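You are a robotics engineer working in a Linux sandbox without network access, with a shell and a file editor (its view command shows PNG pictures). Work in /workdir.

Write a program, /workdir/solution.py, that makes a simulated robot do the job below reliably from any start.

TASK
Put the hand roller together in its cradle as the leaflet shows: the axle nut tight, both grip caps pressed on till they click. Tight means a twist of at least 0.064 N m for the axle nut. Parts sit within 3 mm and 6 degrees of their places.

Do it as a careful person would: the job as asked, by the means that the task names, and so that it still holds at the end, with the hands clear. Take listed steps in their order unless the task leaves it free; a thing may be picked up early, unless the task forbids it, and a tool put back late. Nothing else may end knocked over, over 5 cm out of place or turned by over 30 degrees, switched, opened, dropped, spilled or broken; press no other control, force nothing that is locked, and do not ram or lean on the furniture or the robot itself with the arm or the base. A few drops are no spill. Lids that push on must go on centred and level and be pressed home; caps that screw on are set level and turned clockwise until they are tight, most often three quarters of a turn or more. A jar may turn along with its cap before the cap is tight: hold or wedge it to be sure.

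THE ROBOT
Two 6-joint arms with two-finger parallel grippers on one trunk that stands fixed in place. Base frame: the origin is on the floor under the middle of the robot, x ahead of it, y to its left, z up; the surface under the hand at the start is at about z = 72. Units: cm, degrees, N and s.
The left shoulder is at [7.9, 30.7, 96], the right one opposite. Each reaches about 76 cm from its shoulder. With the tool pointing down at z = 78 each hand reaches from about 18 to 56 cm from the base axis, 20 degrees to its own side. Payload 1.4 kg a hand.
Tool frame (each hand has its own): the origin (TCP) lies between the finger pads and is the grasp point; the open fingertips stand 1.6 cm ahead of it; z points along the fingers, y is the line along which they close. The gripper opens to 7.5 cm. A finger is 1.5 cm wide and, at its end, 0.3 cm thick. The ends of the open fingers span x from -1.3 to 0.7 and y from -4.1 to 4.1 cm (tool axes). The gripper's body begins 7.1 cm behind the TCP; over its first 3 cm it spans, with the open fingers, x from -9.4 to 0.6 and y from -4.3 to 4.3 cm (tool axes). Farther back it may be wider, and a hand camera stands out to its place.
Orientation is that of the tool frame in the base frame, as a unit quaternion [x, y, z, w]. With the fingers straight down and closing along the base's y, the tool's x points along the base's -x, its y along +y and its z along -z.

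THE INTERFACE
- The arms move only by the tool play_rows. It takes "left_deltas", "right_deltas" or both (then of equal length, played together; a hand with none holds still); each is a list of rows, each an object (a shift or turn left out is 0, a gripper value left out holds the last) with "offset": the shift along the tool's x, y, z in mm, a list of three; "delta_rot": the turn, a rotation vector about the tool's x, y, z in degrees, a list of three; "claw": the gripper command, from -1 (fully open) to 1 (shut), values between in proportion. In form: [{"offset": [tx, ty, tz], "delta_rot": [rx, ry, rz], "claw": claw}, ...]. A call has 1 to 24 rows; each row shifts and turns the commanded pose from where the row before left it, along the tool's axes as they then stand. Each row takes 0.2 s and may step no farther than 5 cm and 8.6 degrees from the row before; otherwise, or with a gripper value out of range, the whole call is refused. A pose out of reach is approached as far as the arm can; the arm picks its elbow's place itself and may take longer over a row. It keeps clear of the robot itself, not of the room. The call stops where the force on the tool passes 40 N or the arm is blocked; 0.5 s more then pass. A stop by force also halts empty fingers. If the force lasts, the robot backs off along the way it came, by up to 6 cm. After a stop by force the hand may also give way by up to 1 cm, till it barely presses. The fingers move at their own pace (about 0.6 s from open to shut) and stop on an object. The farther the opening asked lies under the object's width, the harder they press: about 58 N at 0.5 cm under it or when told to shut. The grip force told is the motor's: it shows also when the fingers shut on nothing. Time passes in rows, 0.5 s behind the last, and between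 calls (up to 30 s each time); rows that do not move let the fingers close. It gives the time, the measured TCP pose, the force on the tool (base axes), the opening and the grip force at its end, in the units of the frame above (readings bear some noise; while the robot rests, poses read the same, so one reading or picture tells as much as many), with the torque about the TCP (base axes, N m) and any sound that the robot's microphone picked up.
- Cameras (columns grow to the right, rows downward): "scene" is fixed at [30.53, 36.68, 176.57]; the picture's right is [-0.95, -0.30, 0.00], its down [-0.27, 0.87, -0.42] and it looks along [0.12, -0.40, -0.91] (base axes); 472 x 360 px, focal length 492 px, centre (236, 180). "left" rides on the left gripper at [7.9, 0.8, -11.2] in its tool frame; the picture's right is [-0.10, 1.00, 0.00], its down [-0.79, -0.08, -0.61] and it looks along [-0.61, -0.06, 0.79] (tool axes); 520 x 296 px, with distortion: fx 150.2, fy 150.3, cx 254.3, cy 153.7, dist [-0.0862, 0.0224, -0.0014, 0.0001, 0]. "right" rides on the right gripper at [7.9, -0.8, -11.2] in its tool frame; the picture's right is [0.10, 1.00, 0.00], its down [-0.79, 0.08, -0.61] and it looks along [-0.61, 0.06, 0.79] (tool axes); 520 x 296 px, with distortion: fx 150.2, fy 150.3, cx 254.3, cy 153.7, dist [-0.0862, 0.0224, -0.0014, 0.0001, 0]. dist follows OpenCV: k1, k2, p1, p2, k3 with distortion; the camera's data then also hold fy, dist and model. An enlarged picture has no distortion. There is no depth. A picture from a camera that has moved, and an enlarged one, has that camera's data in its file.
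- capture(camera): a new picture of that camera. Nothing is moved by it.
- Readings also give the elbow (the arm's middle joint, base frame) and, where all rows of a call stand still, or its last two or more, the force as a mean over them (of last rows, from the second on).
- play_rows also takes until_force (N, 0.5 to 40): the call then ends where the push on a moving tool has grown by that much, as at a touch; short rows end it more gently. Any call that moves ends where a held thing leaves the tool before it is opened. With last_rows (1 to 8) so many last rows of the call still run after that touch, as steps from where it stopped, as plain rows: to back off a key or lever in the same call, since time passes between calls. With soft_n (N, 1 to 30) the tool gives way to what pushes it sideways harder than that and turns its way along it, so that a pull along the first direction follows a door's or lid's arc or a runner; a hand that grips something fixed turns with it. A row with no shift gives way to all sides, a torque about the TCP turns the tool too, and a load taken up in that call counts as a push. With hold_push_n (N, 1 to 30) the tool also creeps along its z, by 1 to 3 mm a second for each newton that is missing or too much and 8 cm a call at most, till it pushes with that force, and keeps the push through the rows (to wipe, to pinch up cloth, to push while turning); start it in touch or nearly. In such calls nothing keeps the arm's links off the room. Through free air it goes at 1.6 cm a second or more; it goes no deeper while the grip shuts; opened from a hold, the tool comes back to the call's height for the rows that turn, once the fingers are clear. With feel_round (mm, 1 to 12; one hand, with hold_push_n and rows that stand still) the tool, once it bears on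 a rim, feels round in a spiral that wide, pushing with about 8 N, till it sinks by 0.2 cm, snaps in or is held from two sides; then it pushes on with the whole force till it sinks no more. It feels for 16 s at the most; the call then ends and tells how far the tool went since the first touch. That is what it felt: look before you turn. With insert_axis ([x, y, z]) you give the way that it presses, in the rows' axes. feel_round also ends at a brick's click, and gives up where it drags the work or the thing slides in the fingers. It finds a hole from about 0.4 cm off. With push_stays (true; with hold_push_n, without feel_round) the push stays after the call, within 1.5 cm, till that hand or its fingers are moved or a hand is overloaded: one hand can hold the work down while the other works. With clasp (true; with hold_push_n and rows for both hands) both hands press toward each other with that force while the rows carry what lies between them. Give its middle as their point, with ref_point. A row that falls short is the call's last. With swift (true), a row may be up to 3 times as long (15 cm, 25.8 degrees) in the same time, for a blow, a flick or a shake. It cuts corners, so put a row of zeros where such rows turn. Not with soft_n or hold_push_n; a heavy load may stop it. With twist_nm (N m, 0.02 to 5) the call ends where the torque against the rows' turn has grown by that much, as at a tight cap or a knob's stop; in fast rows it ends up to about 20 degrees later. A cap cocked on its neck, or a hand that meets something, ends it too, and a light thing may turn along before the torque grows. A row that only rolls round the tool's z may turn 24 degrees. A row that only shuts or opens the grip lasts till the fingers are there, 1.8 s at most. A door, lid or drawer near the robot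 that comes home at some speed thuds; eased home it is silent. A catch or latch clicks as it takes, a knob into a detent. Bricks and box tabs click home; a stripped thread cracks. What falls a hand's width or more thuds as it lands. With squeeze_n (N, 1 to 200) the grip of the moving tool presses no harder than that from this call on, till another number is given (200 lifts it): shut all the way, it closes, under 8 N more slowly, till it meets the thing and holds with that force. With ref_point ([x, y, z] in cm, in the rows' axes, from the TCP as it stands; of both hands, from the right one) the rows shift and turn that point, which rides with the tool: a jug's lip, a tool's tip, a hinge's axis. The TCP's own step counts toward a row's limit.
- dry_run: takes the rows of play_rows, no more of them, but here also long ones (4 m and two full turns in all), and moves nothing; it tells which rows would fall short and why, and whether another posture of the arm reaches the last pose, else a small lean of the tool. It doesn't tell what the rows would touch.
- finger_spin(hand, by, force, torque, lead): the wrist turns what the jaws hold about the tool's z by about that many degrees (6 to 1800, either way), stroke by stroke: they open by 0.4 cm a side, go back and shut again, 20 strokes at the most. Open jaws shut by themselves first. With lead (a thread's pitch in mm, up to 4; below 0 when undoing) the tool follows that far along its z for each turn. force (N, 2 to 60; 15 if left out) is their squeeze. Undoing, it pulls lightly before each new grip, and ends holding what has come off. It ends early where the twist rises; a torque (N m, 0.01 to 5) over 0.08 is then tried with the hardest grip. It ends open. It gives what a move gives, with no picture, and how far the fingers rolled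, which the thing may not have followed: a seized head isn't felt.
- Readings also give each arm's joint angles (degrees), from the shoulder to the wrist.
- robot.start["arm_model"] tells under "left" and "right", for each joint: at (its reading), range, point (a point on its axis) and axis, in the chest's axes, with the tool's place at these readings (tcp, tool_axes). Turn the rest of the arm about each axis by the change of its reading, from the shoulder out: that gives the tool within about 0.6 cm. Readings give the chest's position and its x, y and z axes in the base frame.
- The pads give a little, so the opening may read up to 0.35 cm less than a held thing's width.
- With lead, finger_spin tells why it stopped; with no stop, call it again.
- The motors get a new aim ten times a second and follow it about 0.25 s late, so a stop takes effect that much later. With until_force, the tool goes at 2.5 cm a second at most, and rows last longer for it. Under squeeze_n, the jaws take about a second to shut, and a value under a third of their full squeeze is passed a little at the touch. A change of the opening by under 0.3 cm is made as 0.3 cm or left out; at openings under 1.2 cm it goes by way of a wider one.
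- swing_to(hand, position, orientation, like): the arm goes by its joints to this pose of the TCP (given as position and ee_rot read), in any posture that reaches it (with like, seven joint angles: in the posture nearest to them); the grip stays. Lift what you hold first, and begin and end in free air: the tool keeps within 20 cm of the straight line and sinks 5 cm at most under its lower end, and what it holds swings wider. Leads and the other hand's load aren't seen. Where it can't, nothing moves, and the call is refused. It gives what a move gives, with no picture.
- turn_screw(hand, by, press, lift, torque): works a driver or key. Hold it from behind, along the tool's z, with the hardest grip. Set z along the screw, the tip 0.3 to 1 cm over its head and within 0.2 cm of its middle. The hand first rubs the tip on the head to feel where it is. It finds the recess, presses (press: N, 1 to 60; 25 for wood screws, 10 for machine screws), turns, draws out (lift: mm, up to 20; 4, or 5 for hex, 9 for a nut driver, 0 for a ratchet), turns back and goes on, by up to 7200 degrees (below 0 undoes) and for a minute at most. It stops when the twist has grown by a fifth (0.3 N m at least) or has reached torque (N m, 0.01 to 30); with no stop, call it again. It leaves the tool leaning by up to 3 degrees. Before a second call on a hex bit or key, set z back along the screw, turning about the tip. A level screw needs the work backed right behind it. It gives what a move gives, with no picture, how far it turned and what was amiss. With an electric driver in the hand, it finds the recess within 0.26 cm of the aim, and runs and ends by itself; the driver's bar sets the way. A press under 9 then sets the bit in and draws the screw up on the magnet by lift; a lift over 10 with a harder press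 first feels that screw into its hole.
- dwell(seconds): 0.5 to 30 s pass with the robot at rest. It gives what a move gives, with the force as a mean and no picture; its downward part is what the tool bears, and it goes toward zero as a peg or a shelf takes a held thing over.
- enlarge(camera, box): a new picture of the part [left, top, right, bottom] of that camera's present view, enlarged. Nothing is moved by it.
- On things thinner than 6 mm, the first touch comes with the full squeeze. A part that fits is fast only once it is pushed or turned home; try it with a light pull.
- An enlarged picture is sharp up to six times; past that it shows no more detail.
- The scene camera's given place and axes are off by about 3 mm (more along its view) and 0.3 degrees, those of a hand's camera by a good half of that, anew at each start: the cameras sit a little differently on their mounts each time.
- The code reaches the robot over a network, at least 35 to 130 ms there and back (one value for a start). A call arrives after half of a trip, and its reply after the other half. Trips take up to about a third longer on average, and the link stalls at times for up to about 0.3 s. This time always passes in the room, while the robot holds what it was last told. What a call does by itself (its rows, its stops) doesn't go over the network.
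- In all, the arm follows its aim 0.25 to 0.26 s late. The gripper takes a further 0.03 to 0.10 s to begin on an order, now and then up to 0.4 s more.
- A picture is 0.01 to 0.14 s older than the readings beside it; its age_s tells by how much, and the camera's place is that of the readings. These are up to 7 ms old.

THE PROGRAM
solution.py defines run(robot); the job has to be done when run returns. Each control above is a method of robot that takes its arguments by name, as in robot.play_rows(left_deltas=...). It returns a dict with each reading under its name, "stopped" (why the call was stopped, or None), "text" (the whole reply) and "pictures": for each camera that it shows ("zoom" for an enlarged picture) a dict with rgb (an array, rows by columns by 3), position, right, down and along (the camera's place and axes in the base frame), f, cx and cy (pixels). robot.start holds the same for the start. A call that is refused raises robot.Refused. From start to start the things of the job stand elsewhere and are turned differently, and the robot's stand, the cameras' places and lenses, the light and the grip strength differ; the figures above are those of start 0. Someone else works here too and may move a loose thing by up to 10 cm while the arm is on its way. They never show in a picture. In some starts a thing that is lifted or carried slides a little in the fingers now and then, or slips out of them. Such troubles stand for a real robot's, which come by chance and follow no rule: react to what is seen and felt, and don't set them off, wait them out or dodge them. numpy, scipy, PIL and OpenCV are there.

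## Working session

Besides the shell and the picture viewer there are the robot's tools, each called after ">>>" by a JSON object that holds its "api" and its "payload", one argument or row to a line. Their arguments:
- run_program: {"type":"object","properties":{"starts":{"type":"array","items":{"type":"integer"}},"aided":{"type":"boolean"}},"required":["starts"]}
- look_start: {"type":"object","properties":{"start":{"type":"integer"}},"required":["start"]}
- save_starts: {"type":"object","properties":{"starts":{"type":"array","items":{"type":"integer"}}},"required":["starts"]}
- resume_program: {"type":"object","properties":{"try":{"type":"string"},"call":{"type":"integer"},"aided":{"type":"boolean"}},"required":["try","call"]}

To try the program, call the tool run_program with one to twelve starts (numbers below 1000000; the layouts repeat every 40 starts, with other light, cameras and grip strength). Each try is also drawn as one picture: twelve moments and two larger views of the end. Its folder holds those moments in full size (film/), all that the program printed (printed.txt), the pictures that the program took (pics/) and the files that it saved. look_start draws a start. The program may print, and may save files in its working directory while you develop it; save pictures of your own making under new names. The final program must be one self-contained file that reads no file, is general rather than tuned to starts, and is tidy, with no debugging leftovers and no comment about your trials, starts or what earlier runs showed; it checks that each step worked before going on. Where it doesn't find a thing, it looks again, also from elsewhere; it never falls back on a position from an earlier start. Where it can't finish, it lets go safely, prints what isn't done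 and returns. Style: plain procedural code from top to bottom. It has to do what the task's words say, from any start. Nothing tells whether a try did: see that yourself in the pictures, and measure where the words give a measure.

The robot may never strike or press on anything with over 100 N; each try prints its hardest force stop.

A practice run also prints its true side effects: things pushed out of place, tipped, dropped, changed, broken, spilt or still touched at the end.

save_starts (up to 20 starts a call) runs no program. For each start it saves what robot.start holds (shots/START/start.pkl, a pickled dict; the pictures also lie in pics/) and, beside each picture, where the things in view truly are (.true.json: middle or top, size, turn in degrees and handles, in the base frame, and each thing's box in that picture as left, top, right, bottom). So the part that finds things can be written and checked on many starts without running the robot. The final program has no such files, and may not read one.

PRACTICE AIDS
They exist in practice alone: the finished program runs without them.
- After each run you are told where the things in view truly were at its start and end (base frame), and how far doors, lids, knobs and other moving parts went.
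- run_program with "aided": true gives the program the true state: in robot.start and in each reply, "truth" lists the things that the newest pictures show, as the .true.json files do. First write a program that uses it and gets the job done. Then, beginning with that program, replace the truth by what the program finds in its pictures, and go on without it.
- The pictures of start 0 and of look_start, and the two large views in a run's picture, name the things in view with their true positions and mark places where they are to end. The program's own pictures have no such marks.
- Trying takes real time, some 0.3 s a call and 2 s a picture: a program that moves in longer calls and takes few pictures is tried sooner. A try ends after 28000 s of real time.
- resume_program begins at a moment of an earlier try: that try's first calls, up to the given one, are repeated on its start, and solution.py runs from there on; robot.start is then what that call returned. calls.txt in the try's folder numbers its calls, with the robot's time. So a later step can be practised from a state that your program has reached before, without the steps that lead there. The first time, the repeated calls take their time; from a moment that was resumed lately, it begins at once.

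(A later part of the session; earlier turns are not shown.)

```bash
cd /workdir; cat src/c_grid.py src/d_shapes.py
```

```text
# ---------------------------------------------------------------- pictures

def project(view, points):
    d = (np.asarray(points, float) - view["T"][:3, 3]) @ view["T"][:3, :3]
    return view["centre"] + view["f"] * d[..., :2] / np.maximum(d[..., 2:], 0.5)


def depth_of(view, points):
    return (np.asarray(points, float) - view["T"][:3, 3]) @ view["T"][:3, 2]


def rays(view, pixels):
    flat = (np.asarray(pixels, float) - view["centre"]) / view["f"]
    return np.concatenate([flat, np.ones(flat.shape[:-1] + (1,))], -1) @ view["T"][:3, :3].T


def on_plane(view, pixels, z):
    d, eye = rays(view, pixels), view["T"][:3, 3]
    return eye + d * (z - eye[2]) / np.minimum(d[..., 2:], -1e-3)


def in_picture(view, points, margin=4):
    uv = project(view, points)
    size = np.array(view["rgb"].shape[1::-1])
    return (depth_of(view, points) > 2) & np.all((uv > margin) & (uv < size - 1 - margin), -1)


def pixel_motion(view, points):
    """How the pixels of points move as the points do: n x 2 x 3."""
    d = (points - view["T"][:3, 3]) @ view["T"][:3, :3]
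    J = np.zeros((len(points), 2, 3))
    J[:, 0, 0] = J[:, 1, 1] = 1
    J[:, :, 2] = -d[:, :2] / d[:, 2:]
    return (J * (view["f"] / d[:, 2])[:, None, None]) @ view["T"][:3, :3].T


def sample(image, pixels):
    shape = pixels.shape[:-1]
    where = np.clip(pixels, -9999, 9999).reshape(-1, shape[-1], 2).astype(np.float32)
    return cv2.remap(image, where, None, cv2.INTER_LINEAR).reshape(shape + image.shape[2:])


def make_view(picture, T):
    image = picture["rgb"].astype(np.float32)
    red, green, blue = cv2.split(cv2.GaussianBlur(image, (0, 0), 1.2) + 4)
    teal = ((green - red) / (green + red) > 0.07) & (blue > red)
    inner = cv2.erode(teal.astype(np.uint8), np.ones((7, 7), np.uint8), borderValue=0).astype(np.float32)
    light = np.log(image @ np.float32([0.45, 0.3, 0.25]) + 10)
    blur = max(1.0, picture["f"] / 400)
    ridge = cv2.GaussianBlur(light, (0, 0), 0.9 * blur) - cv2.GaussianBlur(light, (0, 0), 2.4 * blur)
    return dict(rgb=picture["rgb"], T=T, f=picture["f"], centre=np.array([picture["cx"], picture["cy"]]) - 0.5,
                teal=teal, inner=inner, ridge=np.clip(ridge, -0.05, 0.05) * inner)


def snap(hand, zoom, aim=None):
    """An enlarged picture round a point (else round the fingertips), posed by the arm's model."""
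    arm = arms[hand]
    T = tool(hand) @ arm["mount"]
    aim = carry(tool(hand), [0.5, 0, 3.0]) if aim is None else aim
    half = arm["size"] / (2 * zoom)
    middle = np.clip(project(dict(T=T, f=arm["lens"][0], centre=arm["lens"][1]), aim), half, arm["size"] - half)
    box = [int(round(b)) for b in (*(middle - half), *(middle + half))]
    picture = take_in(world["robot"].enlarge(camera=hand, box=box))["pictures"]["zoom"]
    return dict(make_view(picture, tool(hand) @ arm["mount"]), hand=hand, tool=tool(hand), width=arm["width"])


# ---------------------------------------------------------------- the camera's pose from the mat's grid

GRID_X = 15.5 - 2 * np.arange(16) + np.array([-4, 1, 1, 0, 0, 0, 0, -4, 0, 0, 0, -4, 0, 0, 0, 0]) / 100
GRID_Y = 38.0 - 2 * np.arange(39) + np.array([-4, 0, 1, 4, 5, -3, -1, 1, 4, -1, 1, 2, 4, -3, -1, 1, -1, -1, 0, 2, 4, -2,
                                              -3, 1, -2, -1, 1, 3, -4, -2, 0, 2, -3, -1, 1, 3, -4, -1, 1]) / 100
GRID_MIDDLES = np.array([(x, y - 1, 0) for x in GRID_X for y in GRID_Y[:-1]]
                        + [(x - 1, y, 0) for x in GRID_X[:-1] for y in GRID_Y])
GRID_WAYS = np.array([(0, 1.0, 0)] * (16 * 38) + [(1.0, 0, 0)] * (15 * 39))


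def grid_search(view, span):
    """Rough camera pose, but for whole grid cells: the turn that lines the grid up, then height and phase."""
    rows, columns = np.nonzero(view["inner"])
    if len(rows) < 1500:
        return None
    weight, d = view["ridge"][rows, columns], rays(view, np.c_[columns, rows])
    keep = np.nonzero((weight > np.percentile(weight, 80)) & (unit(d)[:, 2] < -0.3))[0]
    if len(keep) < 300:
        return None
    keep = keep[::max(1, len(keep) // 6000)]
    weight, d = weight[keep], d[keep]
    steps = np.radians(np.arange(-span, span + 0.01, 0.4))
    sharpness = np.zeros((2, len(steps), len(steps)))
    for i, yaw in enumerate(steps):
        turned = d @ rot(UP * yaw).T
        for axis in (0, 1):
            for j, tilt in enumerate(steps):
                bins = np.arctan2(turned[:, axis], -turned @ rot(np.eye(3)[axis] * tilt)[2]) * view["f"] / 1.5
                counts = np.bincount((bins - bins.min()).astype(int), weight)
                sharpness[axis, i, j] = np.sum((counts - gaussian_filter1d(counts, 3)) ** 2)
    i = np.argmax(sharpness.max(2).sum(0))
    R = rot([*steps[sharpness[:, i].argmax(1)], 0]) @ rot(UP * steps[i])
    T, d = twisted(view["T"], np.r_[0, 0, 0, rotvec(R)], view["tool"][:3, 3]), d @ R.T
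    options = []
    for rise in np.arange(-2, 2.01, 0.08):
        hits = T[:2, 3] - d[:, :2] * (T[2, 3] + rise) / d[:, 2:] - [1.5, 0]
        folds = [gaussian_filter1d(np.bincount((h % 2 * 20).astype(int) % 40, weight, 40), 1, mode="wrap") for h in hits.T]
        options.append((sum(f.max() for f in folds), [1 - ((f.argmax() + 0.5) / 20 + 1) % 2 for f in folds] + [rise]))
    return shifted(T, max(options)[1])


def grid_marks(view, reach):
    """Where the grid's lines lie near where they are expected."""
    shown = in_picture(view, GRID_MIDDLES)
    points, ways = GRID_MIDDLES[shown], GRID_WAYS[shown]
    if len(points) < 8:
        return None
    J = pixel_motion(view, points)
    along = np.einsum("nij,nj->ni", J, ways)
    normals = unit(along[:, ::-1] * [-1, 1])
    spacing = 2 * np.abs(np.einsum("ni,nij,nj->n", normals, J, np.cross(ways, UP)))
    offsets = np.arange(-np.ceil(reach) - 1, np.ceil(reach) + 1.01, 0.5)
    track = project(view, points[:, None] + np.linspace(-0.85, 0.85, 25)[:, None] * ways[:, None])
    band = (track[:, None] + offsets[:, None, None] * normals[:, None, None]).reshape(len(points), -1, 2)
    profile, cover = (sample(view[k], band).reshape(len(points), len(offsets), -1).mean(2) for k in ("ridge", "inner"))
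    profile[np.abs(offsets) > np.maximum(0.4 * spacing, 1.6)[:, None]] = -1
    n, k = np.arange(len(points)), np.clip(profile.argmax(1), 1, len(offsets) - 2)
    a, b, c = profile[n, k - 1], profile[n, k], profile[n, k + 1]
    good = (b >= np.maximum(a, c)) & (np.minimum(a, c) > -1) & (b > 0.002) & (cover[n, k] > 0.6) & (spacing > 6)
    found = project(view, points) + normals * (offsets[k] + 0.25 * (a - c) / np.minimum(a - 2 * b + c, -1e-9))[:, None]
    weight = np.clip(b / 0.012, 0, 1) ** 2 * np.clip(np.linalg.norm(along, axis=1) / 15, 0, 1)
    expected = np.sum((cover[:, len(offsets) // 2] > 0.6) & (spacing > 6))
    return points[good], normals[good], found[good], weight[good], expected


def grid_fit(view, T, spread):
    """Camera pose that lays the grid on its picture and the covariance of that, or None."""
    pivot, start, scale = view["tool"][:3, 3], T, max(1.0, view["f"] / 300)
    prior = np.linalg.inv(spread)
    for reach in (7, 4, 2, 1.5):
        marks = grid_marks(dict(view, T=T), reach * scale)
        if marks is None or len(marks[0]) < 12:
            return None
        points, normals, found, weight, expected = marks
        for k in range(4):
            posed = dict(view, T=T)
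            miss = np.sum((found - project(posed, points)) * normals, 1) / scale
            g = np.einsum("ni,nij->nj", normals, pixel_motion(posed, points)) / scale
            A = -np.c_[g, np.cross(points - pivot, g)]
            w = weight / 0.35 ** 2 / (1 + (miss / max(reach / (2 + k), 0.4)) ** 2) ** 2
            H = A.T @ (A * w[:, None])
            T = twisted(T, np.linalg.solve(H + prior, A.T @ (w * miss) - prior @ twist_between(start, T, pivot)), pivot)
    hits = np.sum(np.abs(miss) < 0.6)
    if hits < max(12, 0.5 * expected):
        return None
    return T, np.linalg.inv(H + prior / 100)


def learn_from(view, fit):
    hand, pivot = view["hand"], view["tool"][:3, 3]
    noise = fit[1] + np.diag([0.005] * 3 + [0.0002] * 3) ** 2
    update_model(hand, model_terms(hand, arms[hand]["read"]), twist_between(view["T"], fit[0], pivot), noise)
    view.update(tool=tool(hand), T=tool(hand) @ arms[hand]["mount"], fixed=True)


def look(hand, zoom=1.8, aim=None):
    """A picture whose camera pose is fixed by the grid where that can be seen."""
    view = dict(snap(hand, zoom, aim), fixed=False)
    A = model_terms(hand, arms[hand]["read"])
    spread = 4 * A @ arms[hand]["cov"] @ A.T + np.diag([0.1] * 3 + [0.004] * 3) ** 2
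    fit = grid_fit(view, view["T"], spread)
    if fit is None:
        rough = grid_search(view, 3)
        fit = None if rough is None else grid_fit(view, rough, spread)
    if fit is not None and np.abs(twist_between(view["T"], fit[0], view["tool"][:3, 3])[:3]).max() < 0.9:
        learn_from(view, fit)
    return view


def mat_middle(view, T):
    """Where the mat's middle lies, to whole grid cells, going by its outline."""
    height, width = view["teal"].shape
    pixels = np.mgrid[2:width:4, 2:height:4].reshape(2, -1).T
    pixels = pixels[unit(rays(dict(view, T=T), pixels))[:, 2] < -0.25]
    points = on_plane(dict(view, T=T), pixels, 0)[:, :2]
    vote = np.where(view["teal"][pixels[:, 1], pixels[:, 0]], 1.0, -0.4)
    seen = points[vote > 0]
    guess = 2 * np.round(np.median(seen, 0) / 2)
    inside = [np.abs(points[:, k] - guess[k] - np.arange(-40, 41, 2)[:, None]) < MAT_HALF[k] for k in (0, 1)]
    score = (inside[0] * vote) @ inside[1].T
    return guess + 2 * np.array(np.unravel_index(score.argmax(), score.shape)) - 40


# ---------------------------------------------------------------- shapes
# A shape has convex solids (their planes), edges (points and tangents), round
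# posts (x, y, radius, bottom, top) and a skin of points for keeping clear of it.

def planes_of(points):
    return np.unique(np.round(ConvexHull(np.array(points, float)).equations, 5), axis=0)


def ring(radius, z, x=0.0, y=0.0, first=0, last=360, n=24):
    angles = np.radians(np.linspace(first, last, n + 1))
    return np.c_[x + radius * np.cos(angles), y + radius * np.sin(angles), np.full(n + 1, z)]


def brick(x, y, z):
    return np.array([(a, b, c) for a in x for b in y for c in z], float)


def drum(radius, bottom, top, x=0.0, y=0.0):
    return np.r_[ring(radius, bottom, x, y), ring(radius, top, x, y)]


def along_lines(lines, spacing):
    points, tangents = [], []
    for corners in lines:
        corners = np.array(corners, float)
        run = np.r_[0, np.cumsum(np.linalg.norm(np.diff(corners, axis=0), axis=1))]
        n = int(np.ceil(run[-1] / spacing)) + 4
        at = [np.stack([np.interp((np.arange(n) + 0.5) * run[-1] / n + d, run, c) for c in corners.T], 1) for d in (-0.03, 0, 0.03)]
        points.append(at[1])
        tangents.append(unit(at[2] - at[0]))
    return np.concatenate(points), np.concatenate(tangents)


def skin_of(corners, spacing=0.45):
    hull, points = ConvexHull(corners), []
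    for a, b, c in corners[hull.simplices]:
        n = int(np.ceil(2 * max(np.linalg.norm(b - a), np.linalg.norm(c - a), np.linalg.norm(c - b)) / spacing))
        i, j = np.triu_indices(n + 1)
        points.append(a + np.outer(i / n, b - a) + np.outer(1 - j / n, c - a))
    points = np.concatenate(points)
    return points[np.unique(np.round(points / spacing), axis=0, return_index=True)[1]]


def make_shape(solids, lines, posts=(), spacing=0.16):
    solids = [np.array(s, float) for s in solids] + [drum(r, z0, z1, x, y) for x, y, r, z0, z1 in posts]
    corners = np.concatenate(solids)
    return dict(solids=[planes_of(s) for s in solids], edges=along_lines(lines, spacing), posts=posts, corners=corners,
                skin=np.concatenate([skin_of(s) for s in solids]), middle=(corners.min(0) + corners.max(0)) / 2, round=False)


def turned_shape(sections, rims, solids=(), spacing=0.16):
    return dict(make_shape(solids, [ring(r, z, n=72) for r, z in rims], [(0, 0, *s) for s in sections], spacing), round=True)


def grip_shape():
    def outline(z):
        arcs = [ring(0.7, z, x, y, a, a + 90, 6) for x, y, a in ((4.5, 0.6, 0), (-4.5, 0.6, 90), (-4.5, -0.6, 180), (4.5, -0.6, 270))]
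        return np.concatenate(arcs + [arcs[0][:1]])
    holes = [ring(0.3, z, x) for x in (-3.4, 3.4) for z in (0, 2.2)]
    return make_shape([np.r_[outline(0), outline(2.2)]], [outline(0), outline(2.2)] + holes, spacing=0.25)


def strip_shape(head, handle, holes=(), posts=()):
    """A cranked steel strip along x with its head at x = 0; head and handle are the heights of its underside."""
    lines, solids = [], []
    for dz in (0, PLATE):
        side = np.array([(0.63, 0.9, head + dz), (2.9, 0.9, head + dz), (5.0, 0.9, handle + dz), (15.6, 0.9, handle + dz)])
        lines += [side, side * [1, -1, 1], ring(1.1, head + dz, 0, 0, 55, 305), ring(0.9, handle + dz, 15.6, 0, -90, 90)]
        lines += [[p, p * [1, -1, 1]] for p in side[1:3]]
        lines += [ring(r, (handle if x else head) + dz, x) for x, r in holes]
    solids += [drum(1.1, head, head + PLATE), brick((0, 2.9), (-0.9, 0.9), (head, head + PLATE)),
               np.r_[brick([2.9], (-0.9, 0.9), (head, head + PLATE)), brick([5.0], (-0.9, 0.9), (handle, handle + PLATE))],
               np.r_[brick([5.0], (-0.9, 0.9), (handle, handle + PLATE)), drum(0.9, handle, handle + PLATE, 15.6)]]
    return make_shape(solids, lines, posts, spacing=0.25)


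def fixtures_shape():
    """The cradle and the three rests that stand on the mat."""
    blocks = [((3.85, 7.15), (-10.25, -0.4), (0, 3.45)), ((4.0, 7.0), (-11.3, -10.55), (0, 3.7)),
              ((3.55, 7.45), (4.7, 7.95), (0, 0.27)), ((-10.3, -7.7), (5.3, 6.1), (0, 4.0)),
              ((-10.3, -7.7), (0.0, 0.8), (0, 0.8)), ((-10.3, -7.7), (-8.4, -7.6), (0, 0.8))]
    return make_shape([brick(*b) for b in blocks], [brick(x, y, z[1:])[[0, 1, 3, 2, 0]] for x, y, z in blocks])


PLATE, CRANK, PIN_AT = 0.3, 3.1, (7.8, 14.6)
AXLE_TOP, PIN_TOP = 10.2, 6.8
SHAPES = dict(
    bush=turned_shape([(1.5, 0, 0.7), (0.8, 0.7, 1.35)], [(1.5, 0), (1.5, 0.7), (0.8, 0.7), (0.7, 1.5), (0.345, 0), (0.345, 1.5)],
                      [drum(0.7, 1.35, 1.5)]),
    core=turned_shape([(1.25, 0, 7)], [(r, z) for r in (1.25, 0.85) for z in (0, 7)]),
    sleeve=turned_shape([(1.9, 0, 7)], [(r, z) for r in (1.87, 1.38) for z in (0, 7)], spacing=0.2),
    nut=turned_shape([(1.1, 0, 1)], [(r, z) for r in (1.08, 0.31) for z in (0, 1)], spacing=0.12),
    cap=turned_shape([(0.7, 0, 1.0)], [(0.7, 0), (0.7, 1.0), (0.25, 0)], [drum(0.4, 1.0, 1.2)], spacing=0.1),
    grip=grip_shape(),
    arm=strip_shape(CRANK, 0, holes=[(0, 0.35)] + [(x, 0.3) for x in PIN_AT]),
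    frame=strip_shape(0, CRANK, posts=[(0, 0, 0.3, PLATE, AXLE_TOP - 0.15)] + [(x, 0, 0.25, 3.4, PIN_TOP - 0.3) for x in PIN_AT]),
    fixtures=fixtures_shape())

FINGER = [np.r_[brick((-0.65, 0.55), (0, 0.17), [1.6]), brick([0.55], (0, 0.72), [-1.2]), brick([-3.85], (0, 0.5), [-1.2])],
          np.r_[brick([0.55], (0, 0.72), [-1.2]), brick([-3.85], (0, 0.5), [-1.2]), brick([-9.4], (0, 1.2), [-4.4]),
                brick((-9.4, 0.55), (0, 2.35), (-5.3, -7.1))]]
PALM = [brick((-9.4, 0.6), (-5, 5), (-10, -6.3)), brick((-7.6, -1.2), (-3.2, 3.2), (-21, -10)),
        brick((-1.2, 7), (-1.4, 1.4), (-13.5, -11.3)), brick((6, 10.5), (-2.8, 2.8), (-14.5, -9.6))]
FINGER_PLANES, PALM_PLANES = [planes_of(s) for s in FINGER], [planes_of(s) for s in PALM]
PALM_POINTS = np.concatenate(PALM + [skin_of(s, 3.5) for s in PALM])


def hand_points(width):
    finger = np.concatenate(FINGER) + [0, width / 2, 0]
    return np.concatenate([finger, finger * [1, -1, 1], PALM_POINTS])


def hand_solids(width):
    finger = [p - np.outer(p[:, 1], [0, 0, 0, width / 2]) for p in FINGER_PLANES]
    return finger + [p * [1, -1, 1, 1] for p in finger] + PALM_PLANES


def distance_to(solids, points):
    """Roughly how far points lie outside the solids."""
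    return np.min([(points @ p[:, :3].T + p[:, 3]).max(-1) for p in solids], 0)


def hidden_by(solids, T, points, eye, grow):
    """Which points the solids, standing at T and grown a little, hide from the eye."""
    points, eye = carry(inverse(T), points), carry(inverse(T), eye)
    hidden = np.zeros(len(points), bool)
    for planes in solids:
        a = points @ planes[:, :3].T + planes[:, 3] - grow
        slope = planes[:, :3] @ eye + planes[:, 3] - grow - a
        t = -a / np.where(np.abs(slope) < 1e-9, 1e-9, slope)
        hidden |= np.maximum(np.where(slope < 0, t, -9).max(1), 0) < np.minimum(np.where(slope >= 0, t, 9).min(1), 1)
    return hidden


def unhidden(view, points, others):
    eye = view["T"][:3, 3]
    seen = in_picture(view, points) & ~hidden_by(hand_solids(view["width"])[:5], view["tool"], points, eye, 0.07)
    for kind, T in others:
        if seen.any():
            seen[seen] = ~hidden_by(SHAPES[kind]["solids"], T, points[seen], eye, 0.03)
    return seen


def own_edges(shape, eye):
    """The edges and outlines of a shape that face an eye given in its own frame."""
    points, tangents = [shape["edges"][0]], [shape["edges"][1]]
    for x, y, radius, bottom, top in shape["posts"]:
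        towards = eye[:2] - [x, y]
        half = np.arccos(min(radius / max(np.linalg.norm(towards), 1e-6), 1))
        z = np.linspace(bottom + 0.08, top - 0.08, int(min((top - bottom) / 0.12, 24)) + 2)
        for angle in np.arctan2(towards[1], towards[0]) + np.array([-half, half]):
            points.append(np.c_[0 * z + x + radius * np.cos(angle), 0 * z + y + radius * np.sin(angle), z])
            tangents.append(np.tile(UP, (len(z), 1)))
    points, tangents = np.concatenate(points), np.concatenate(tangents)
    facing_eye = ~hidden_by(shape["solids"], np.eye(4), points, eye, -0.02)
    return points[facing_eye], tangents[facing_eye]


# ---------------------------------------------------------------- fitting shapes to pictures

def tones(view):
    if "tones" not in view:
        view["tones"] = cv2.GaussianBlur(np.log(view["rgb"].astype(np.float32) + 25), (0, 0), 0.7)
    return view["tones"]


def shown_edges(view, shape, T, others):
    """Edge points in the shape's frame that the view shows, with their normals in the picture."""
    points, tangents = own_edges(shape, carry(inverse(T), view["T"][:3, 3]))
    seen = unhidden(view, carry(T, points), others) if "width" in view else in_picture(view, carry(T, points))
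    points, tangents = points[seen], tangents[seen]
    along = np.einsum("nij,nj->ni", pixel_motion(view, carry(T, points)), tangents @ T[:3, :3].T)
    return points, unit(along[:, ::-1] * [-1, 1])


def edge_profiles(view, pixels, normals, reach):
    """Edge strength across each point, in steps of half a pixel."""
    offsets = np.arange(-np.ceil(reach) - 1.5, np.ceil(reach) + 1.6, 0.5)
    across = pixels[:, None] + offsets[:, None] * normals[:, None]
    sideways = normals[:, None, ::-1] * [-1, 1]
    colour = sum(sample(tones(view), across + s * sideways) for s in (-1.5, 0, 1.5)) / 3
    return offsets[2:-2], np.linalg.norm(colour[:, 4:] - colour[:, :-4], axis=2)


def edge_marks(view, shape, T, others, reach):
    points, normals = shown_edges(view, shape, T, others)
    if len(points) < 5:
        return None
    pixels = project(view, carry(T, points))
    offsets, strength = edge_profiles(view, pixels, normals, reach)
    a, b, c = strength[:, :-2], strength[:, 1:-1], strength[:, 2:]
    liking = np.where((b >= a) & (b > c), np.sqrt(np.minimum(b, 0.6)) * np.exp(-(offsets[1:-1] / reach) ** 2), 0)
    n, k = np.arange(len(points)), liking.argmax(1)
    a, b, c = a[n, k], b[n, k], c[n, k]
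    shift = offsets[1:-1][k] + 0.25 * (a - c) / np.minimum(a - 2 * b + c, -1e-9)
    weight = np.clip((b - 0.06) / 0.2, 0, 1) * (liking[n, k] > 0)
    return points, normals, pixels + normals * np.clip(shift, -50, 50)[:, None], weight


def fit_shape(views, shape, T, spread, others=(), reach=0.2, expected=None):
    """Pose that lays a shape's edges on the pictures, the share of edges found, and the covariance.

    spread is the covariance of a twist about the shape's middle, round the expected pose."""
    expected = T if expected is None else expected
    prior, share, H = np.linalg.inv(spread), 0.0, np.zeros((6, 6))
    for stage in (1.0, 0.55, 0.3, 0.0):
        sets = []
        for view in views:
            pixels_per_cm = view["f"] / max(depth_of(view, carry(T, shape["middle"])), 5)
            window = max(stage * reach * pixels_per_cm, 1.8)
            marks = edge_marks(view, shape, T, others, window)
            sets += [] if marks is None else [(view, window, *marks)]
        if not sets:
            break
        for k in range(3):
            pivot, H, b, hits = carry(T, shape["middle"]), np.zeros((6, 6)), np.zeros(6), []
            for view, window, points, normals, found, weight in sets:
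                placed = carry(T, points)
                miss = np.sum((found - project(view, placed)) * normals, 1)
                g = np.einsum("ni,nij->nj", normals, pixel_motion(view, placed))
                A = np.c_[g, np.cross(placed - pivot, g)]
                w = weight / (1 + (miss / max(window / (1.5 + k), 1.0)) ** 2) ** 2 / 0.5 ** 2 * min(1, 30 / len(points))
                H, b = H + A.T @ (A * w[:, None]), b + A.T @ (w * miss)
                hits.append((weight > 0.15) & (np.abs(miss) < 1.2))
            T = twisted(T, np.linalg.solve(H + prior, b - prior @ twist_between(expected, T, pivot)), pivot)
            share = np.concatenate(hits).mean()
    return T, share, np.linalg.inv(H + prior)


def spread_of(shift, degrees, axes=np.eye(3)):
    """Covariance of a twist with these deviations along and about the given axes."""
    R = np.kron(np.eye(2), axes)
    return R @ np.diag(np.r_[np.ones(3) * shift, np.ones(3) * np.radians(degrees)] ** 2) @ R.T




def calibrate_mount(hand):
    """Finds where the camera truly sits on the hand from the outline of the half-open fingers."""
    view = snap(hand, 3.2, carry(tool(hand), [0, 0, 0.5]))
    y = view.pop("width") / 2 + 0.04
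    lines = [[(-2.55, y, -0.24), (-0.6, y, 1.46), (0.45, y, 1.46)], [(0.6, y, 1.46), (0.6, y + 0.17, 1.46)],
             [(0.6, y + 0.17, 1.41), (0.6, y + 0.66, -1.04)]]
    tips = dict(solids=[], posts=(), middle=np.zeros(3),
                edges=along_lines([np.array(line) * [1, side, 1] for line in lines for side in (1, -1)], 0.12))
    T, share, _ = fit_shape([view], tips, view["tool"], spread_of(0.15, 0.001), reach=0.3)
    if share > 0.6:
        arms[hand]["mount"] = inverse(T) @ view["T"]
    return share > 0.6
```

```bash
cd /workdir; cat src/e_move.py src/f_plan.py src/g_look.py src/h_hands.py
```

```text
# ---------------------------------------------------------------- keeping clear of things

BODY_MIDDLE, BODY_HALF = np.array([0.0, 0.0, 82.2]), np.array([16.9, 43.7, 4.6])
ABOVE_LOOSE_THINGS = 8.5


def obstacles(*but):
    return np.concatenate([carry(t["T"], SHAPES[t["kind"]]["skin"]) for name, t in things.items() if name not in but])


def free_space(points):
    """How far a set of points stays from the table, the mat, the robot's body and the leaflet."""
    x, z = points[..., 0], points[..., 2]
    mat = np.maximum(z, (np.abs(points[..., :2]) - MAT_HALF).max(-1))
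    body = (np.abs(points + world["origin"] - BODY_MIDDLE) - BODY_HALF).max(-1)
    return np.min([z - TABLE, mat, body, 18.5 + 0.35 * z - x], 0).min(-1)


def gap_to(solids, T, points, middle, half):
    local = carry(inverse(T), points)
    local = local[(np.abs(local - middle) < half + 3).all(1)]
    return distance_to(solids, local).min() if len(local) else 3.0


def part_gap(kind, T, points):
    shape = SHAPES[kind]
    return gap_to(shape["solids"], T, points, shape["middle"], np.ptp(shape["corners"], axis=0) / 2)


def hand_gap(T, width, points):
    return min(free_space(carry(T, hand_points(width))),
               gap_to(hand_solids(width), T, points, [0, 0, -9.5], np.array([10, 6, 11.5])))


def body_points(hand):
    """The hand and its load, in the tool's frame."""
    arm = arms[hand]
    load = [carry(arm["hold"], SHAPES[things[arm["held"]]["kind"]]["corners"])] if arm["held"] else []
    return np.concatenate([hand_points(arm["width"])] + load)


def clearance(hand, T, points):
    arm = arms[hand]
    gap = min(hand_gap(T, arm["width"], points), free_space(carry(T, body_points(hand))))
    return min(gap, part_gap(things[arm["held"]]["kind"], T @ arm["hold"], points)) if arm["held"] else gap


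# ---------------------------------------------------------------- ways through free air

def raised(hand, T, height):
    """The nearest pose in reach at which hand and load are above a height."""
    rise = max(height - carry(T, body_points(hand))[:, 2].min(), 0)
    return within_limits(hand, joints_for(hand, shifted(T, rise * UP))[0])


def detours(hand, start, goal):
    if np.linalg.norm((goal - start)[:2, 3]) < 9:
        yield []
    for height in ABOVE_LOOSE_THINGS + np.array([0.5, 2.5, 4.5, 7, 10, 14]):
        ends = [raised(hand, T, height) for T in (start, goal)]
        yield ends
        yield [ends[0], raised(hand, within_limits(hand, np.mean([joints_for(hand, T)[0] for T in ends], 0)), height + 2), ends[1]]
    yield []
    for _ in range(150):
        ends = [shifted(T, world["dice"].uniform([-4, -5, 0], [8, 5, 14])) for T in (start, goal)]
        yield [within_limits(hand, joints_for(hand, T)[0] + world["dice"].normal(0, 0.1, 6)) for T in ends]


def route(hand, goal):
    """A way to a pose that keeps clear of everything known, as readings."""
    points, start, goal = obstacles(arms[hand]["held"]), arms[hand]["read"], read_of(hand, goal)
    ends = [(T, clearance(hand, true_of(hand, T), points) - 0.25) for T in (start, goal)]

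    def is_clear(T):
        margin = min([1.5] + [gap + 0.15 * np.linalg.norm((T - end)[:3, 3]) for end, gap in ends])
        return clearance(hand, true_of(hand, T), points) > margin

    for via in detours(hand, start, goal):
        stops, path = [start, *via, goal], []
        for A, B in zip(stops, stops[1:]):
            leg = sweep(hand, A, B)
            if not all(map(is_clear, leg)):
                break
            path += leg + leg[-1:]
        else:
            return path
    raise Trouble("no free way for the %s hand" % hand)


def travel(hand, goal):
    for other in HANDS:
        if other != hand:
            park(other)
    arms[hand]["parked"] = False
    follow(hand, route(hand, goal))


def follow(hand, path):
    reply = play(hand, path)
    if reply["stopped"] or np.linalg.norm((arms[hand]["read"] - path[-1])[:3, 3]) > 3:
        raise Trouble("the %s hand did not get there (%s)" % (hand, reply["stopped"]))


def park(hand):
    if not arms[hand]["parked"]:
        side = 1 if hand == "left" else -1
        follow(hand, route(hand, pose(np.array([29, 41 * side, 97]) - world["origin"], facing(15 * side))))
        arms[hand]["parked"] = True


# ---------------------------------------------------------------- short, exact moves

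def glide(hand, goal, step=0.8, **options):
    """Straight to a pose."""
    return play(hand, line(arms[hand]["read"], read_of(hand, goal), step, 4), **options)


def misses(hand, goal, points):
    """How far points of the tool lie from their places, sideways and in height."""
    miss = carry(goal, points) - carry(tool(hand), points)
    return np.linalg.norm(miss[:, :2], axis=1).max(), np.abs(miss[:, 2]).max()


def nudge(hand, goal, points, gain=0.6, down=0.0):
    """Takes back most of what the soft joints left of the way to a pose, and sinks a little."""
    now = tool(hand)
    pivot = carry(now, points).mean(0)
    return glide(hand, shifted(twisted(now, gain * twist_between(now, goal, pivot), pivot), -down * UP))


def settle(hand, goal, points=np.zeros((1, 3)), sideways=0.06, height=0.1, tries=14):
    for _ in range(tries):
        if np.all(np.array(misses(hand, goal, points)) < (sideways, height)):
            return True
        nudge(hand, goal, points)
    return False


def rise(hand, by):
    goal = shifted(tool(hand), by * UP)
    goal = true_of(hand, within_limits(hand, joints_for(hand, read_of(hand, goal))[0])) if room_left(hand, read_of(hand, goal)) < 0 else goal
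    for _ in range(3):
        glide(hand, goal)
        if goal[2, 3] - tool(hand)[2, 3] < 0.5:
            break


def open_to(hand, width):
    play(hand, [arms[hand]["read"]] * 3, claw=1 - 2 * min(width, 7.5) / 7.5, squeeze_n=200)


def shut(hand, squeeze):
    play(hand, [arms[hand]["read"]] * 6, claw=1, squeeze_n=squeeze)
# ---------------------------------------------------------------- grasps
# A grasp is a pose of the tool in the part's frame.  Each kind of part has its
# grasps, their widths and likings, and the turns that leave the part unchanged.

FINGER_ROOM = 1.3


def about(point, R):
    return pose(point - R @ point, R)


def round_grasps(kind, width, low, high, reversible):
    """Pinches across a cylinder, at every pitch, that take in its near end."""
    poses, likings, long = [], [], high - low > 3
    for pitch in np.arange(-180, 180, 7.5):
        R = facing(0, pitch)
        sense = 1 if R[2, 2] < 1e-6 else -1
        pad = np.array([0.4 * np.sin(np.radians(pitch)) * abs(R[2, 2]) * sense, 0, 0.8 if long else 1.25])
        ahead = -(sense * (np.array([(-0.65, 0, 1.6), (0.55, 0, 1.6)]) - pad) @ R[2]).min()
        depth = (2.0 if long else high - low - 0.22) - ahead
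        level = high - depth if sense > 0 else low + depth
        if abs(R[2, 2]) < 0.5 and not long:
            level = (low + high) / 2
        poses.append(pose(level * UP - R @ pad, R))
        likings.append(-0.02 * min(abs(pitch), 180 - abs(pitch)))
    turns = [pose(R=turn("z", a)) for a in range(0, 360, 10)]
    turns += [T @ about(SHAPES[kind]["middle"], turn("x", 180)) for T in turns if reversible]
    return dict(poses=np.array(poses), widths=np.full(len(poses), width), likings=np.array(likings), turns=np.array(turns))


def bar_grasps(width, places, turns):
    """Pinches across a bar; a leaning pinch holds by friction alone and is the last choice."""
    poses, widths, likings = [], [], []
    for place, liking in places:
        for azimuth in (0, 180):
            for pitch in np.arange(-30, 46, 7.5):
                for lean in (0, -10, 10, -16, 16, -22, 22, -28, 28):
                    R = turn("x", lean) @ facing(azimuth, pitch)
                    poses.append(pose(np.array(place) - R @ [-0.1, 0, 0.9], R))
                    widths.append(width)
                    likings.append(liking - 0.02 * abs(pitch) - (4 + 0.3 * abs(lean)) * (lean != 0))
    return dict(poses=np.array(poses), widths=np.array(widths), likings=np.array(likings), turns=np.array(turns))


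GRASPS = dict(
    bush=round_grasps("bush", 3.0, 0, 0.7, False), core=round_grasps("core", 2.5, 0, 7, True),
    sleeve=round_grasps("sleeve", 3.8, 0, 7, True), nut=round_grasps("nut", 2.2, 0, 1, True),
    cap=round_grasps("cap", 1.4, 0, 1, False),
    grip=bar_grasps(2.6, [((x, 0, 1.35), -0.3 * abs(x)) for x in (0, -1.5, 1.5, -3, 3)],
                    [about(SHAPES["grip"]["middle"], R) for R in [np.eye(3)] + [turn(axis, 180) for axis in "xyz"]]),
    arm=bar_grasps(1.8, [((4.2, 0, 1.3), 0), ((3.8, 0, 1.95), -0.3), ((3.3, 0, 2.7), -1)], [np.eye(4)]))


def rate_grasps(hand, kind, T, lift, chosen):
    """Tool poses for the chosen grasps of a part at T under each of its turns, and the room that the arm has there."""
    grasps = GRASPS[kind]
    poses = T @ grasps["turns"][None] @ grasps["poses"][chosen, None]
    offset = read_of(hand, pose(T[:3, 3], facing(0)))[:3, 3] - T[:3, 3]
    room = np.minimum(*[room_left(hand, poses + pose(offset + z * UP, 0 * np.eye(3)) * [[1], [1], [1], [0]]) for z in (0, lift)])
    fits = room > 0
    points = np.einsum("nij,pj->npi", poses[fits][:, :3, :3], hand_points(grasps["widths"].max() + FINGER_ROOM))
    points += poses[fits][:, None, :3, 3]
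    fits[fits] = (free_space(points) > 0.12) & (free_space(points + lift * UP) > 0.12)
    return poses, np.where(fits, np.minimum(room, 3.5), -np.inf)


def usable(hand, T, width, lift, points):
    """Whether the tool can come straight down to a pose."""
    heights = np.arange(0, lift + 0.01, lift / 4)
    return (all(hand_gap(shifted(T, z * UP), width, points) > 0.12 + 0.1 * min(z, 3) for z in heights)
            and all(room_left(hand, read_of(hand, shifted(T, z * UP))) > 0.15 for z in (0, lift)))


def best_usable(hand, poses, rooms, width, lift, points):
    """The pose with the most room for both the arm and the hand."""
    found = []
    for k in np.argsort(-rooms)[:24]:
        if rooms[k] > 0 and usable(hand, poses[k], width, lift, points):
            q = joints_for(hand, poses[k])[0]
            gap = min(gap_to(hand_solids(width), poses[k], points, [0, 0, -9.5], np.array([10, 6, 11.5])), 1)
            found.append((rooms[k] + 2 * gap - 0.4 * np.abs(q[4:]).sum(), k))
    return poses[max(found)[1]] if found else None


def plan_carry(name, start, end, lift, hands=HANDS):
    """The best way to take a part from one pose to another with a single grasp, or None."""
    kind, points, options = things[name]["kind"], obstacles(name), []
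    grasps = GRASPS[kind]
    for hand in hands:
        picks, pick_rooms = rate_grasps(hand, kind, start, 3.0, np.arange(len(grasps["poses"])))
        chosen = np.nonzero(pick_rooms.max(1) > 0)[0]
        places, place_rooms = rate_grasps(hand, kind, end, lift, chosen)
        for n, k in enumerate(chosen):
            worth = 0.5 * pick_rooms[k].max() + place_rooms[n].max() + grasps["likings"][k]
            if np.isfinite(worth):
                options.append((worth, hand, k, picks[k], pick_rooms[k], places[n], place_rooms[n]))
    for worth, hand, k, picks, pick_rooms, places, place_rooms in sorted(options, key=lambda o: -o[0])[:60]:
        width = grasps["widths"][k]
        place = best_usable(hand, places, place_rooms, width + 0.8, lift, points)
        pick = None if place is None else best_usable(hand, picks, pick_rooms, width + FINGER_ROOM, 3.0, points)
        if pick is not None:
            grasp = grasps["poses"][k]
            return dict(hand=hand, worth=worth, width=width, grasp=grasp, start=pick @ inverse(grasp), end=place @ inverse(grasp))
    return None
# ---------------------------------------------------------------- looking at things

GAZE = 27.0


def middle_of(name):
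    return carry(things[name]["T"], SHAPES[things[name]["kind"]]["middle"])


def others_than(*names):
    return [(t["kind"], t["T"]) for name, t in things.items() if name not in names]


def close_up(hand, points):
    """An enlarged picture that just takes in the points."""
    arm = arms[hand]
    lens = dict(T=tool(hand) @ arm["mount"], f=arm["lens"][0], centre=arm["lens"][1])
    pixels = project(lens, points)
    zoom = np.clip(np.min(arm["size"] / (np.ptp(pixels, axis=0) + 14)), 1.3, 6)
    return snap(hand, zoom, lens["T"][:3, 3] + 15 * rays(lens, (pixels.min(0) + pixels.max(0)) / 2))


def corners_of(name):
    return carry(things[name]["T"], SHAPES[things[name]["kind"]]["corners"])


def viewpoints(hand, target, distance, points):
    """Tool poses from which the camera sees the points, with how good each is."""
    eye, cloud, options = arms[hand]["mount"][:3, 3], obstacles(), []
    ray = turn("y", -GAZE) @ UP
    for azimuth in range(-165, 166, 15):
        for pitch in (-10, 0, 12, 25):
            R = facing(azimuth, pitch)
            T = pose(target - R @ (eye + distance * ray), R)
            room = room_left(hand, T)
            if room > 0.8 and hand_gap(T, 7.5, cloud) > 2:
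                seen = np.ones(len(points), bool)
                for kind, place in points_of_view_blockers(points):
                    seen &= ~hidden_by(SHAPES[kind]["solids"], place, points, carry(T, eye), -0.1)
                options.append((min(room, 2) + 6 * seen.mean() - 0.03 * abs(pitch - 12) - 0.5 * abs(joints_for(hand, T)[0][5]), azimuth, T))
    return options


def points_of_view_blockers(points):
    return [(t["kind"], t["T"]) for t in things.values()
            if distance_to(SHAPES[t["kind"]]["solids"], carry(inverse(t["T"]), points.mean(0, keepdims=True)))[0] > 0.3]


def two_views(points, distance=21, hands=HANDS):
    """Close pictures of the points from two sides."""
    target, pairs = (points.min(0) + points.max(0)) / 2, []
    for hand in hands:
        options = viewpoints(hand, target, distance, points[::max(1, len(points) // 30)])
        pairs += [(a[0] + b[0] + 0.12 * min(b[1] - a[1], 60) + 3 * (not arms[hand]["parked"]), hand, a[2], b[2])
                  for a in options for b in options if 0 < b[1] - a[1] <= 90]
    if not pairs:
        raise Trouble("no place to look from")
    _, hand, *poses = max(pairs, key=lambda pair: pair[0])
    views = []
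    for T in sorted(poses, key=lambda T: angle_between(T[:3, 0], tool(hand)[:3, 0])):
        travel(hand, T)
        if arms[hand]["width"] < 7:
            open_to(hand, 7.5)
        look(hand, 1.6, target)
        views.append(close_up(hand, points))
        dbg_keep(views[-1], 'two')
    return views


def refit(name, views, shift, degrees, reach=0.2, axes=None):
    """Pose of a thing from pictures, the share of its edges found, and the covariance."""
    kind, T = things[name]["kind"], things[name]["T"]
    spread = spread_of(shift, degrees, np.eye(3) if axes is None else axes)
    if SHAPES[kind]["round"]:
        level = np.eye(6) - np.outer(np.r_[0, 0, 0, T[:3, 2]], np.r_[0, 0, 0, T[:3, 2]]) * 0.999
        spread = level @ spread @ level
    return fit_shape(views, SHAPES[kind], T, spread, others_than(name, "fixtures"), reach)
# ---------------------------------------------------------------- picking up and putting on

SQUEEZE = dict(bush=15, core=15, sleeve=8, nut=15, cap=12, grip=25, arm=35)


def moved_with(name, T, plan):
    """Takes a part's new pose, and moves the planned grasp along."""
    plan["start"] = T @ inverse(things[name]["T"]) @ plan["start"]
    things[name]["T"] = T


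def pick_up(name, plan):
    hand, kind = plan["hand"], things[name]["kind"]
    travel(hand, shifted(plan["start"] @ plan["grasp"], 3 * UP))
    open_to(hand, plan["width"] + FINGER_ROOM)
    look(hand, 1.6, middle_of(name))
    view = close_up(hand, corners_of(name))
    T, share, _ = refit(name, [view], (0.2, 0.2, 0.03), (0.5, 0.5, 2), 0.3)
    dbg('hover', name, share, twist_between(things[name]["T"], T) * 10)
    dbg_keep(view, 'hover', name, T)
    if share < 0.5:
        raise Trouble("the %s is not where it was" % name)
    moved_with(name, T, plan)
    goal = plan["start"] @ plan["grasp"]
    for height, sideways in ((1.6, 0.15), (0.5, 0.1), (0, 0.1)):
        glide(hand, shifted(goal, height * UP))
        settle(hand, shifted(goal, height * UP), np.array([[0, 0, 1.2]]), sideways, 0.08 + 0.2 * height)
    dbg('at grasp', twist_between(goal, tool(hand)) * 10, arms[hand]["force"])
    shut(hand, SQUEEZE[kind])
    dbg('shut', arms[hand]["width"], world["reply"][hand + "_grip_force"], arms[hand]["force"])
    look(hand, 1.6, middle_of(name))
    things[name]["T"] = plan["start"]
    view = close_up(hand, corners_of(name))
    T, share, _ = refit(name, [view], (0.15, 0.15, 0.02), (0.5, 0.5, 2), 0.25)
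    dbg('in fingers', share, twist_between(things[name]["T"], T) * 10, (inverse(tool(hand)) @ T)[:3, 3])
    dbg_keep(view, 'shut', name, T)
    arms[hand].update(held=name, hold=inverse(tool(hand)) @ T)
    rise(hand, 3)
    check_hold(hand)


def check_hold(hand):
    arm = arms[hand]
    name = arm["held"]
    things[name]["T"] = tool(hand) @ arm["hold"]
    view = close_up(hand, corners_of(name))
    T, share, cov = refit(name, [view], (0.1, 0.03, 0.1), (0.5, 3, 0.5), 0.25, tool(hand)[:3, :3])
    change = twist_between(things[name]["T"], T, middle_of(name))
    dbg('hold', share, change[:3] @ tool(hand)[:3, :3] * 10, np.degrees(change[3:] @ tool(hand)[:3, :3]), arm["width"])
    dbg_keep(view, 'hold', name, T)
    if np.linalg.norm(change[:3]) > 0.05:
        arm["hold"] = inverse(tool(hand)) @ T


def lower(hand, goal, points, by, step):
    """Sinks along the vertical through a pose until it is a given way above it; tells whether it got there."""
    lag = 0.0
    for _ in range(60):
        height = (carry(tool(hand), points) - carry(goal, points))[:, 2].mean()
        if height < by + 0.06:
            return True
        down = min(step, height - by)
        nudge(hand, shifted(goal, height * UP), points, 0.35, down)
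        lag = max(0.0, lag + down - height + (carry(tool(hand), points) - carry(goal, points))[:, 2].mean())
        dbg('   low %.2f lag %.2f' % (height, lag), (carry(tool(hand), points) - carry(goal, points))[:, :2].ravel() * 10, arms[hand]["force"])
        if lag > 1.0 or arms[hand]["force"][2] > 6:
            return False
    return False


def put_on(hand, seat, holes, gates, stop):
    arm = arms[hand]
    name = arm["held"]
    travel(hand, shifted(seat @ inverse(arm["hold"]), (gates[0] + 1.6) * UP))
    look(hand, 1.6)
    check_hold(hand)
    goal, points = seat @ inverse(arm["hold"]), carry(arm["hold"], holes)
    for gate in gates:
        lower(hand, goal, points, gate + 0.35, 0.6)
        for _ in range(3):
            ok = settle(hand, shifted(goal, (gate + 0.3) * UP), points, 0.05, 0.15)
            view = look(hand, 1.6)
            dbg('gate', gate, ok, view["fixed"], misses(hand, shifted(goal, (gate + 0.3) * UP), points))
            if misses(hand, shifted(goal, (gate + 0.3) * UP), points)[0] < 0.07:
                break
        things[name]["T"] = tool(hand) @ arm["hold"]
        dbg_keep(close_up(hand, corners_of(name)), 'gate', name, things[name]["T"])
        dbg('through', lower(hand, goal, points, max(gate - 0.7, stop), 0.2))
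    for _ in range(4):
        if lower(hand, goal, points, stop, 0.6) or (tool(hand) - goal)[2, 3] < stop + 0.3:
            break
        dbg('blocked')
        glide(hand, shifted(tool(hand), 1.2 * UP))
        check_hold(hand)


def let_go(hand, width, lift):
    arm = arms[hand]
    things[arm["held"]]["T"] = tool(hand) @ arm["hold"]
    open_to(hand, width + 0.8)
    arm["held"] = None
    rise(hand, lift)
```

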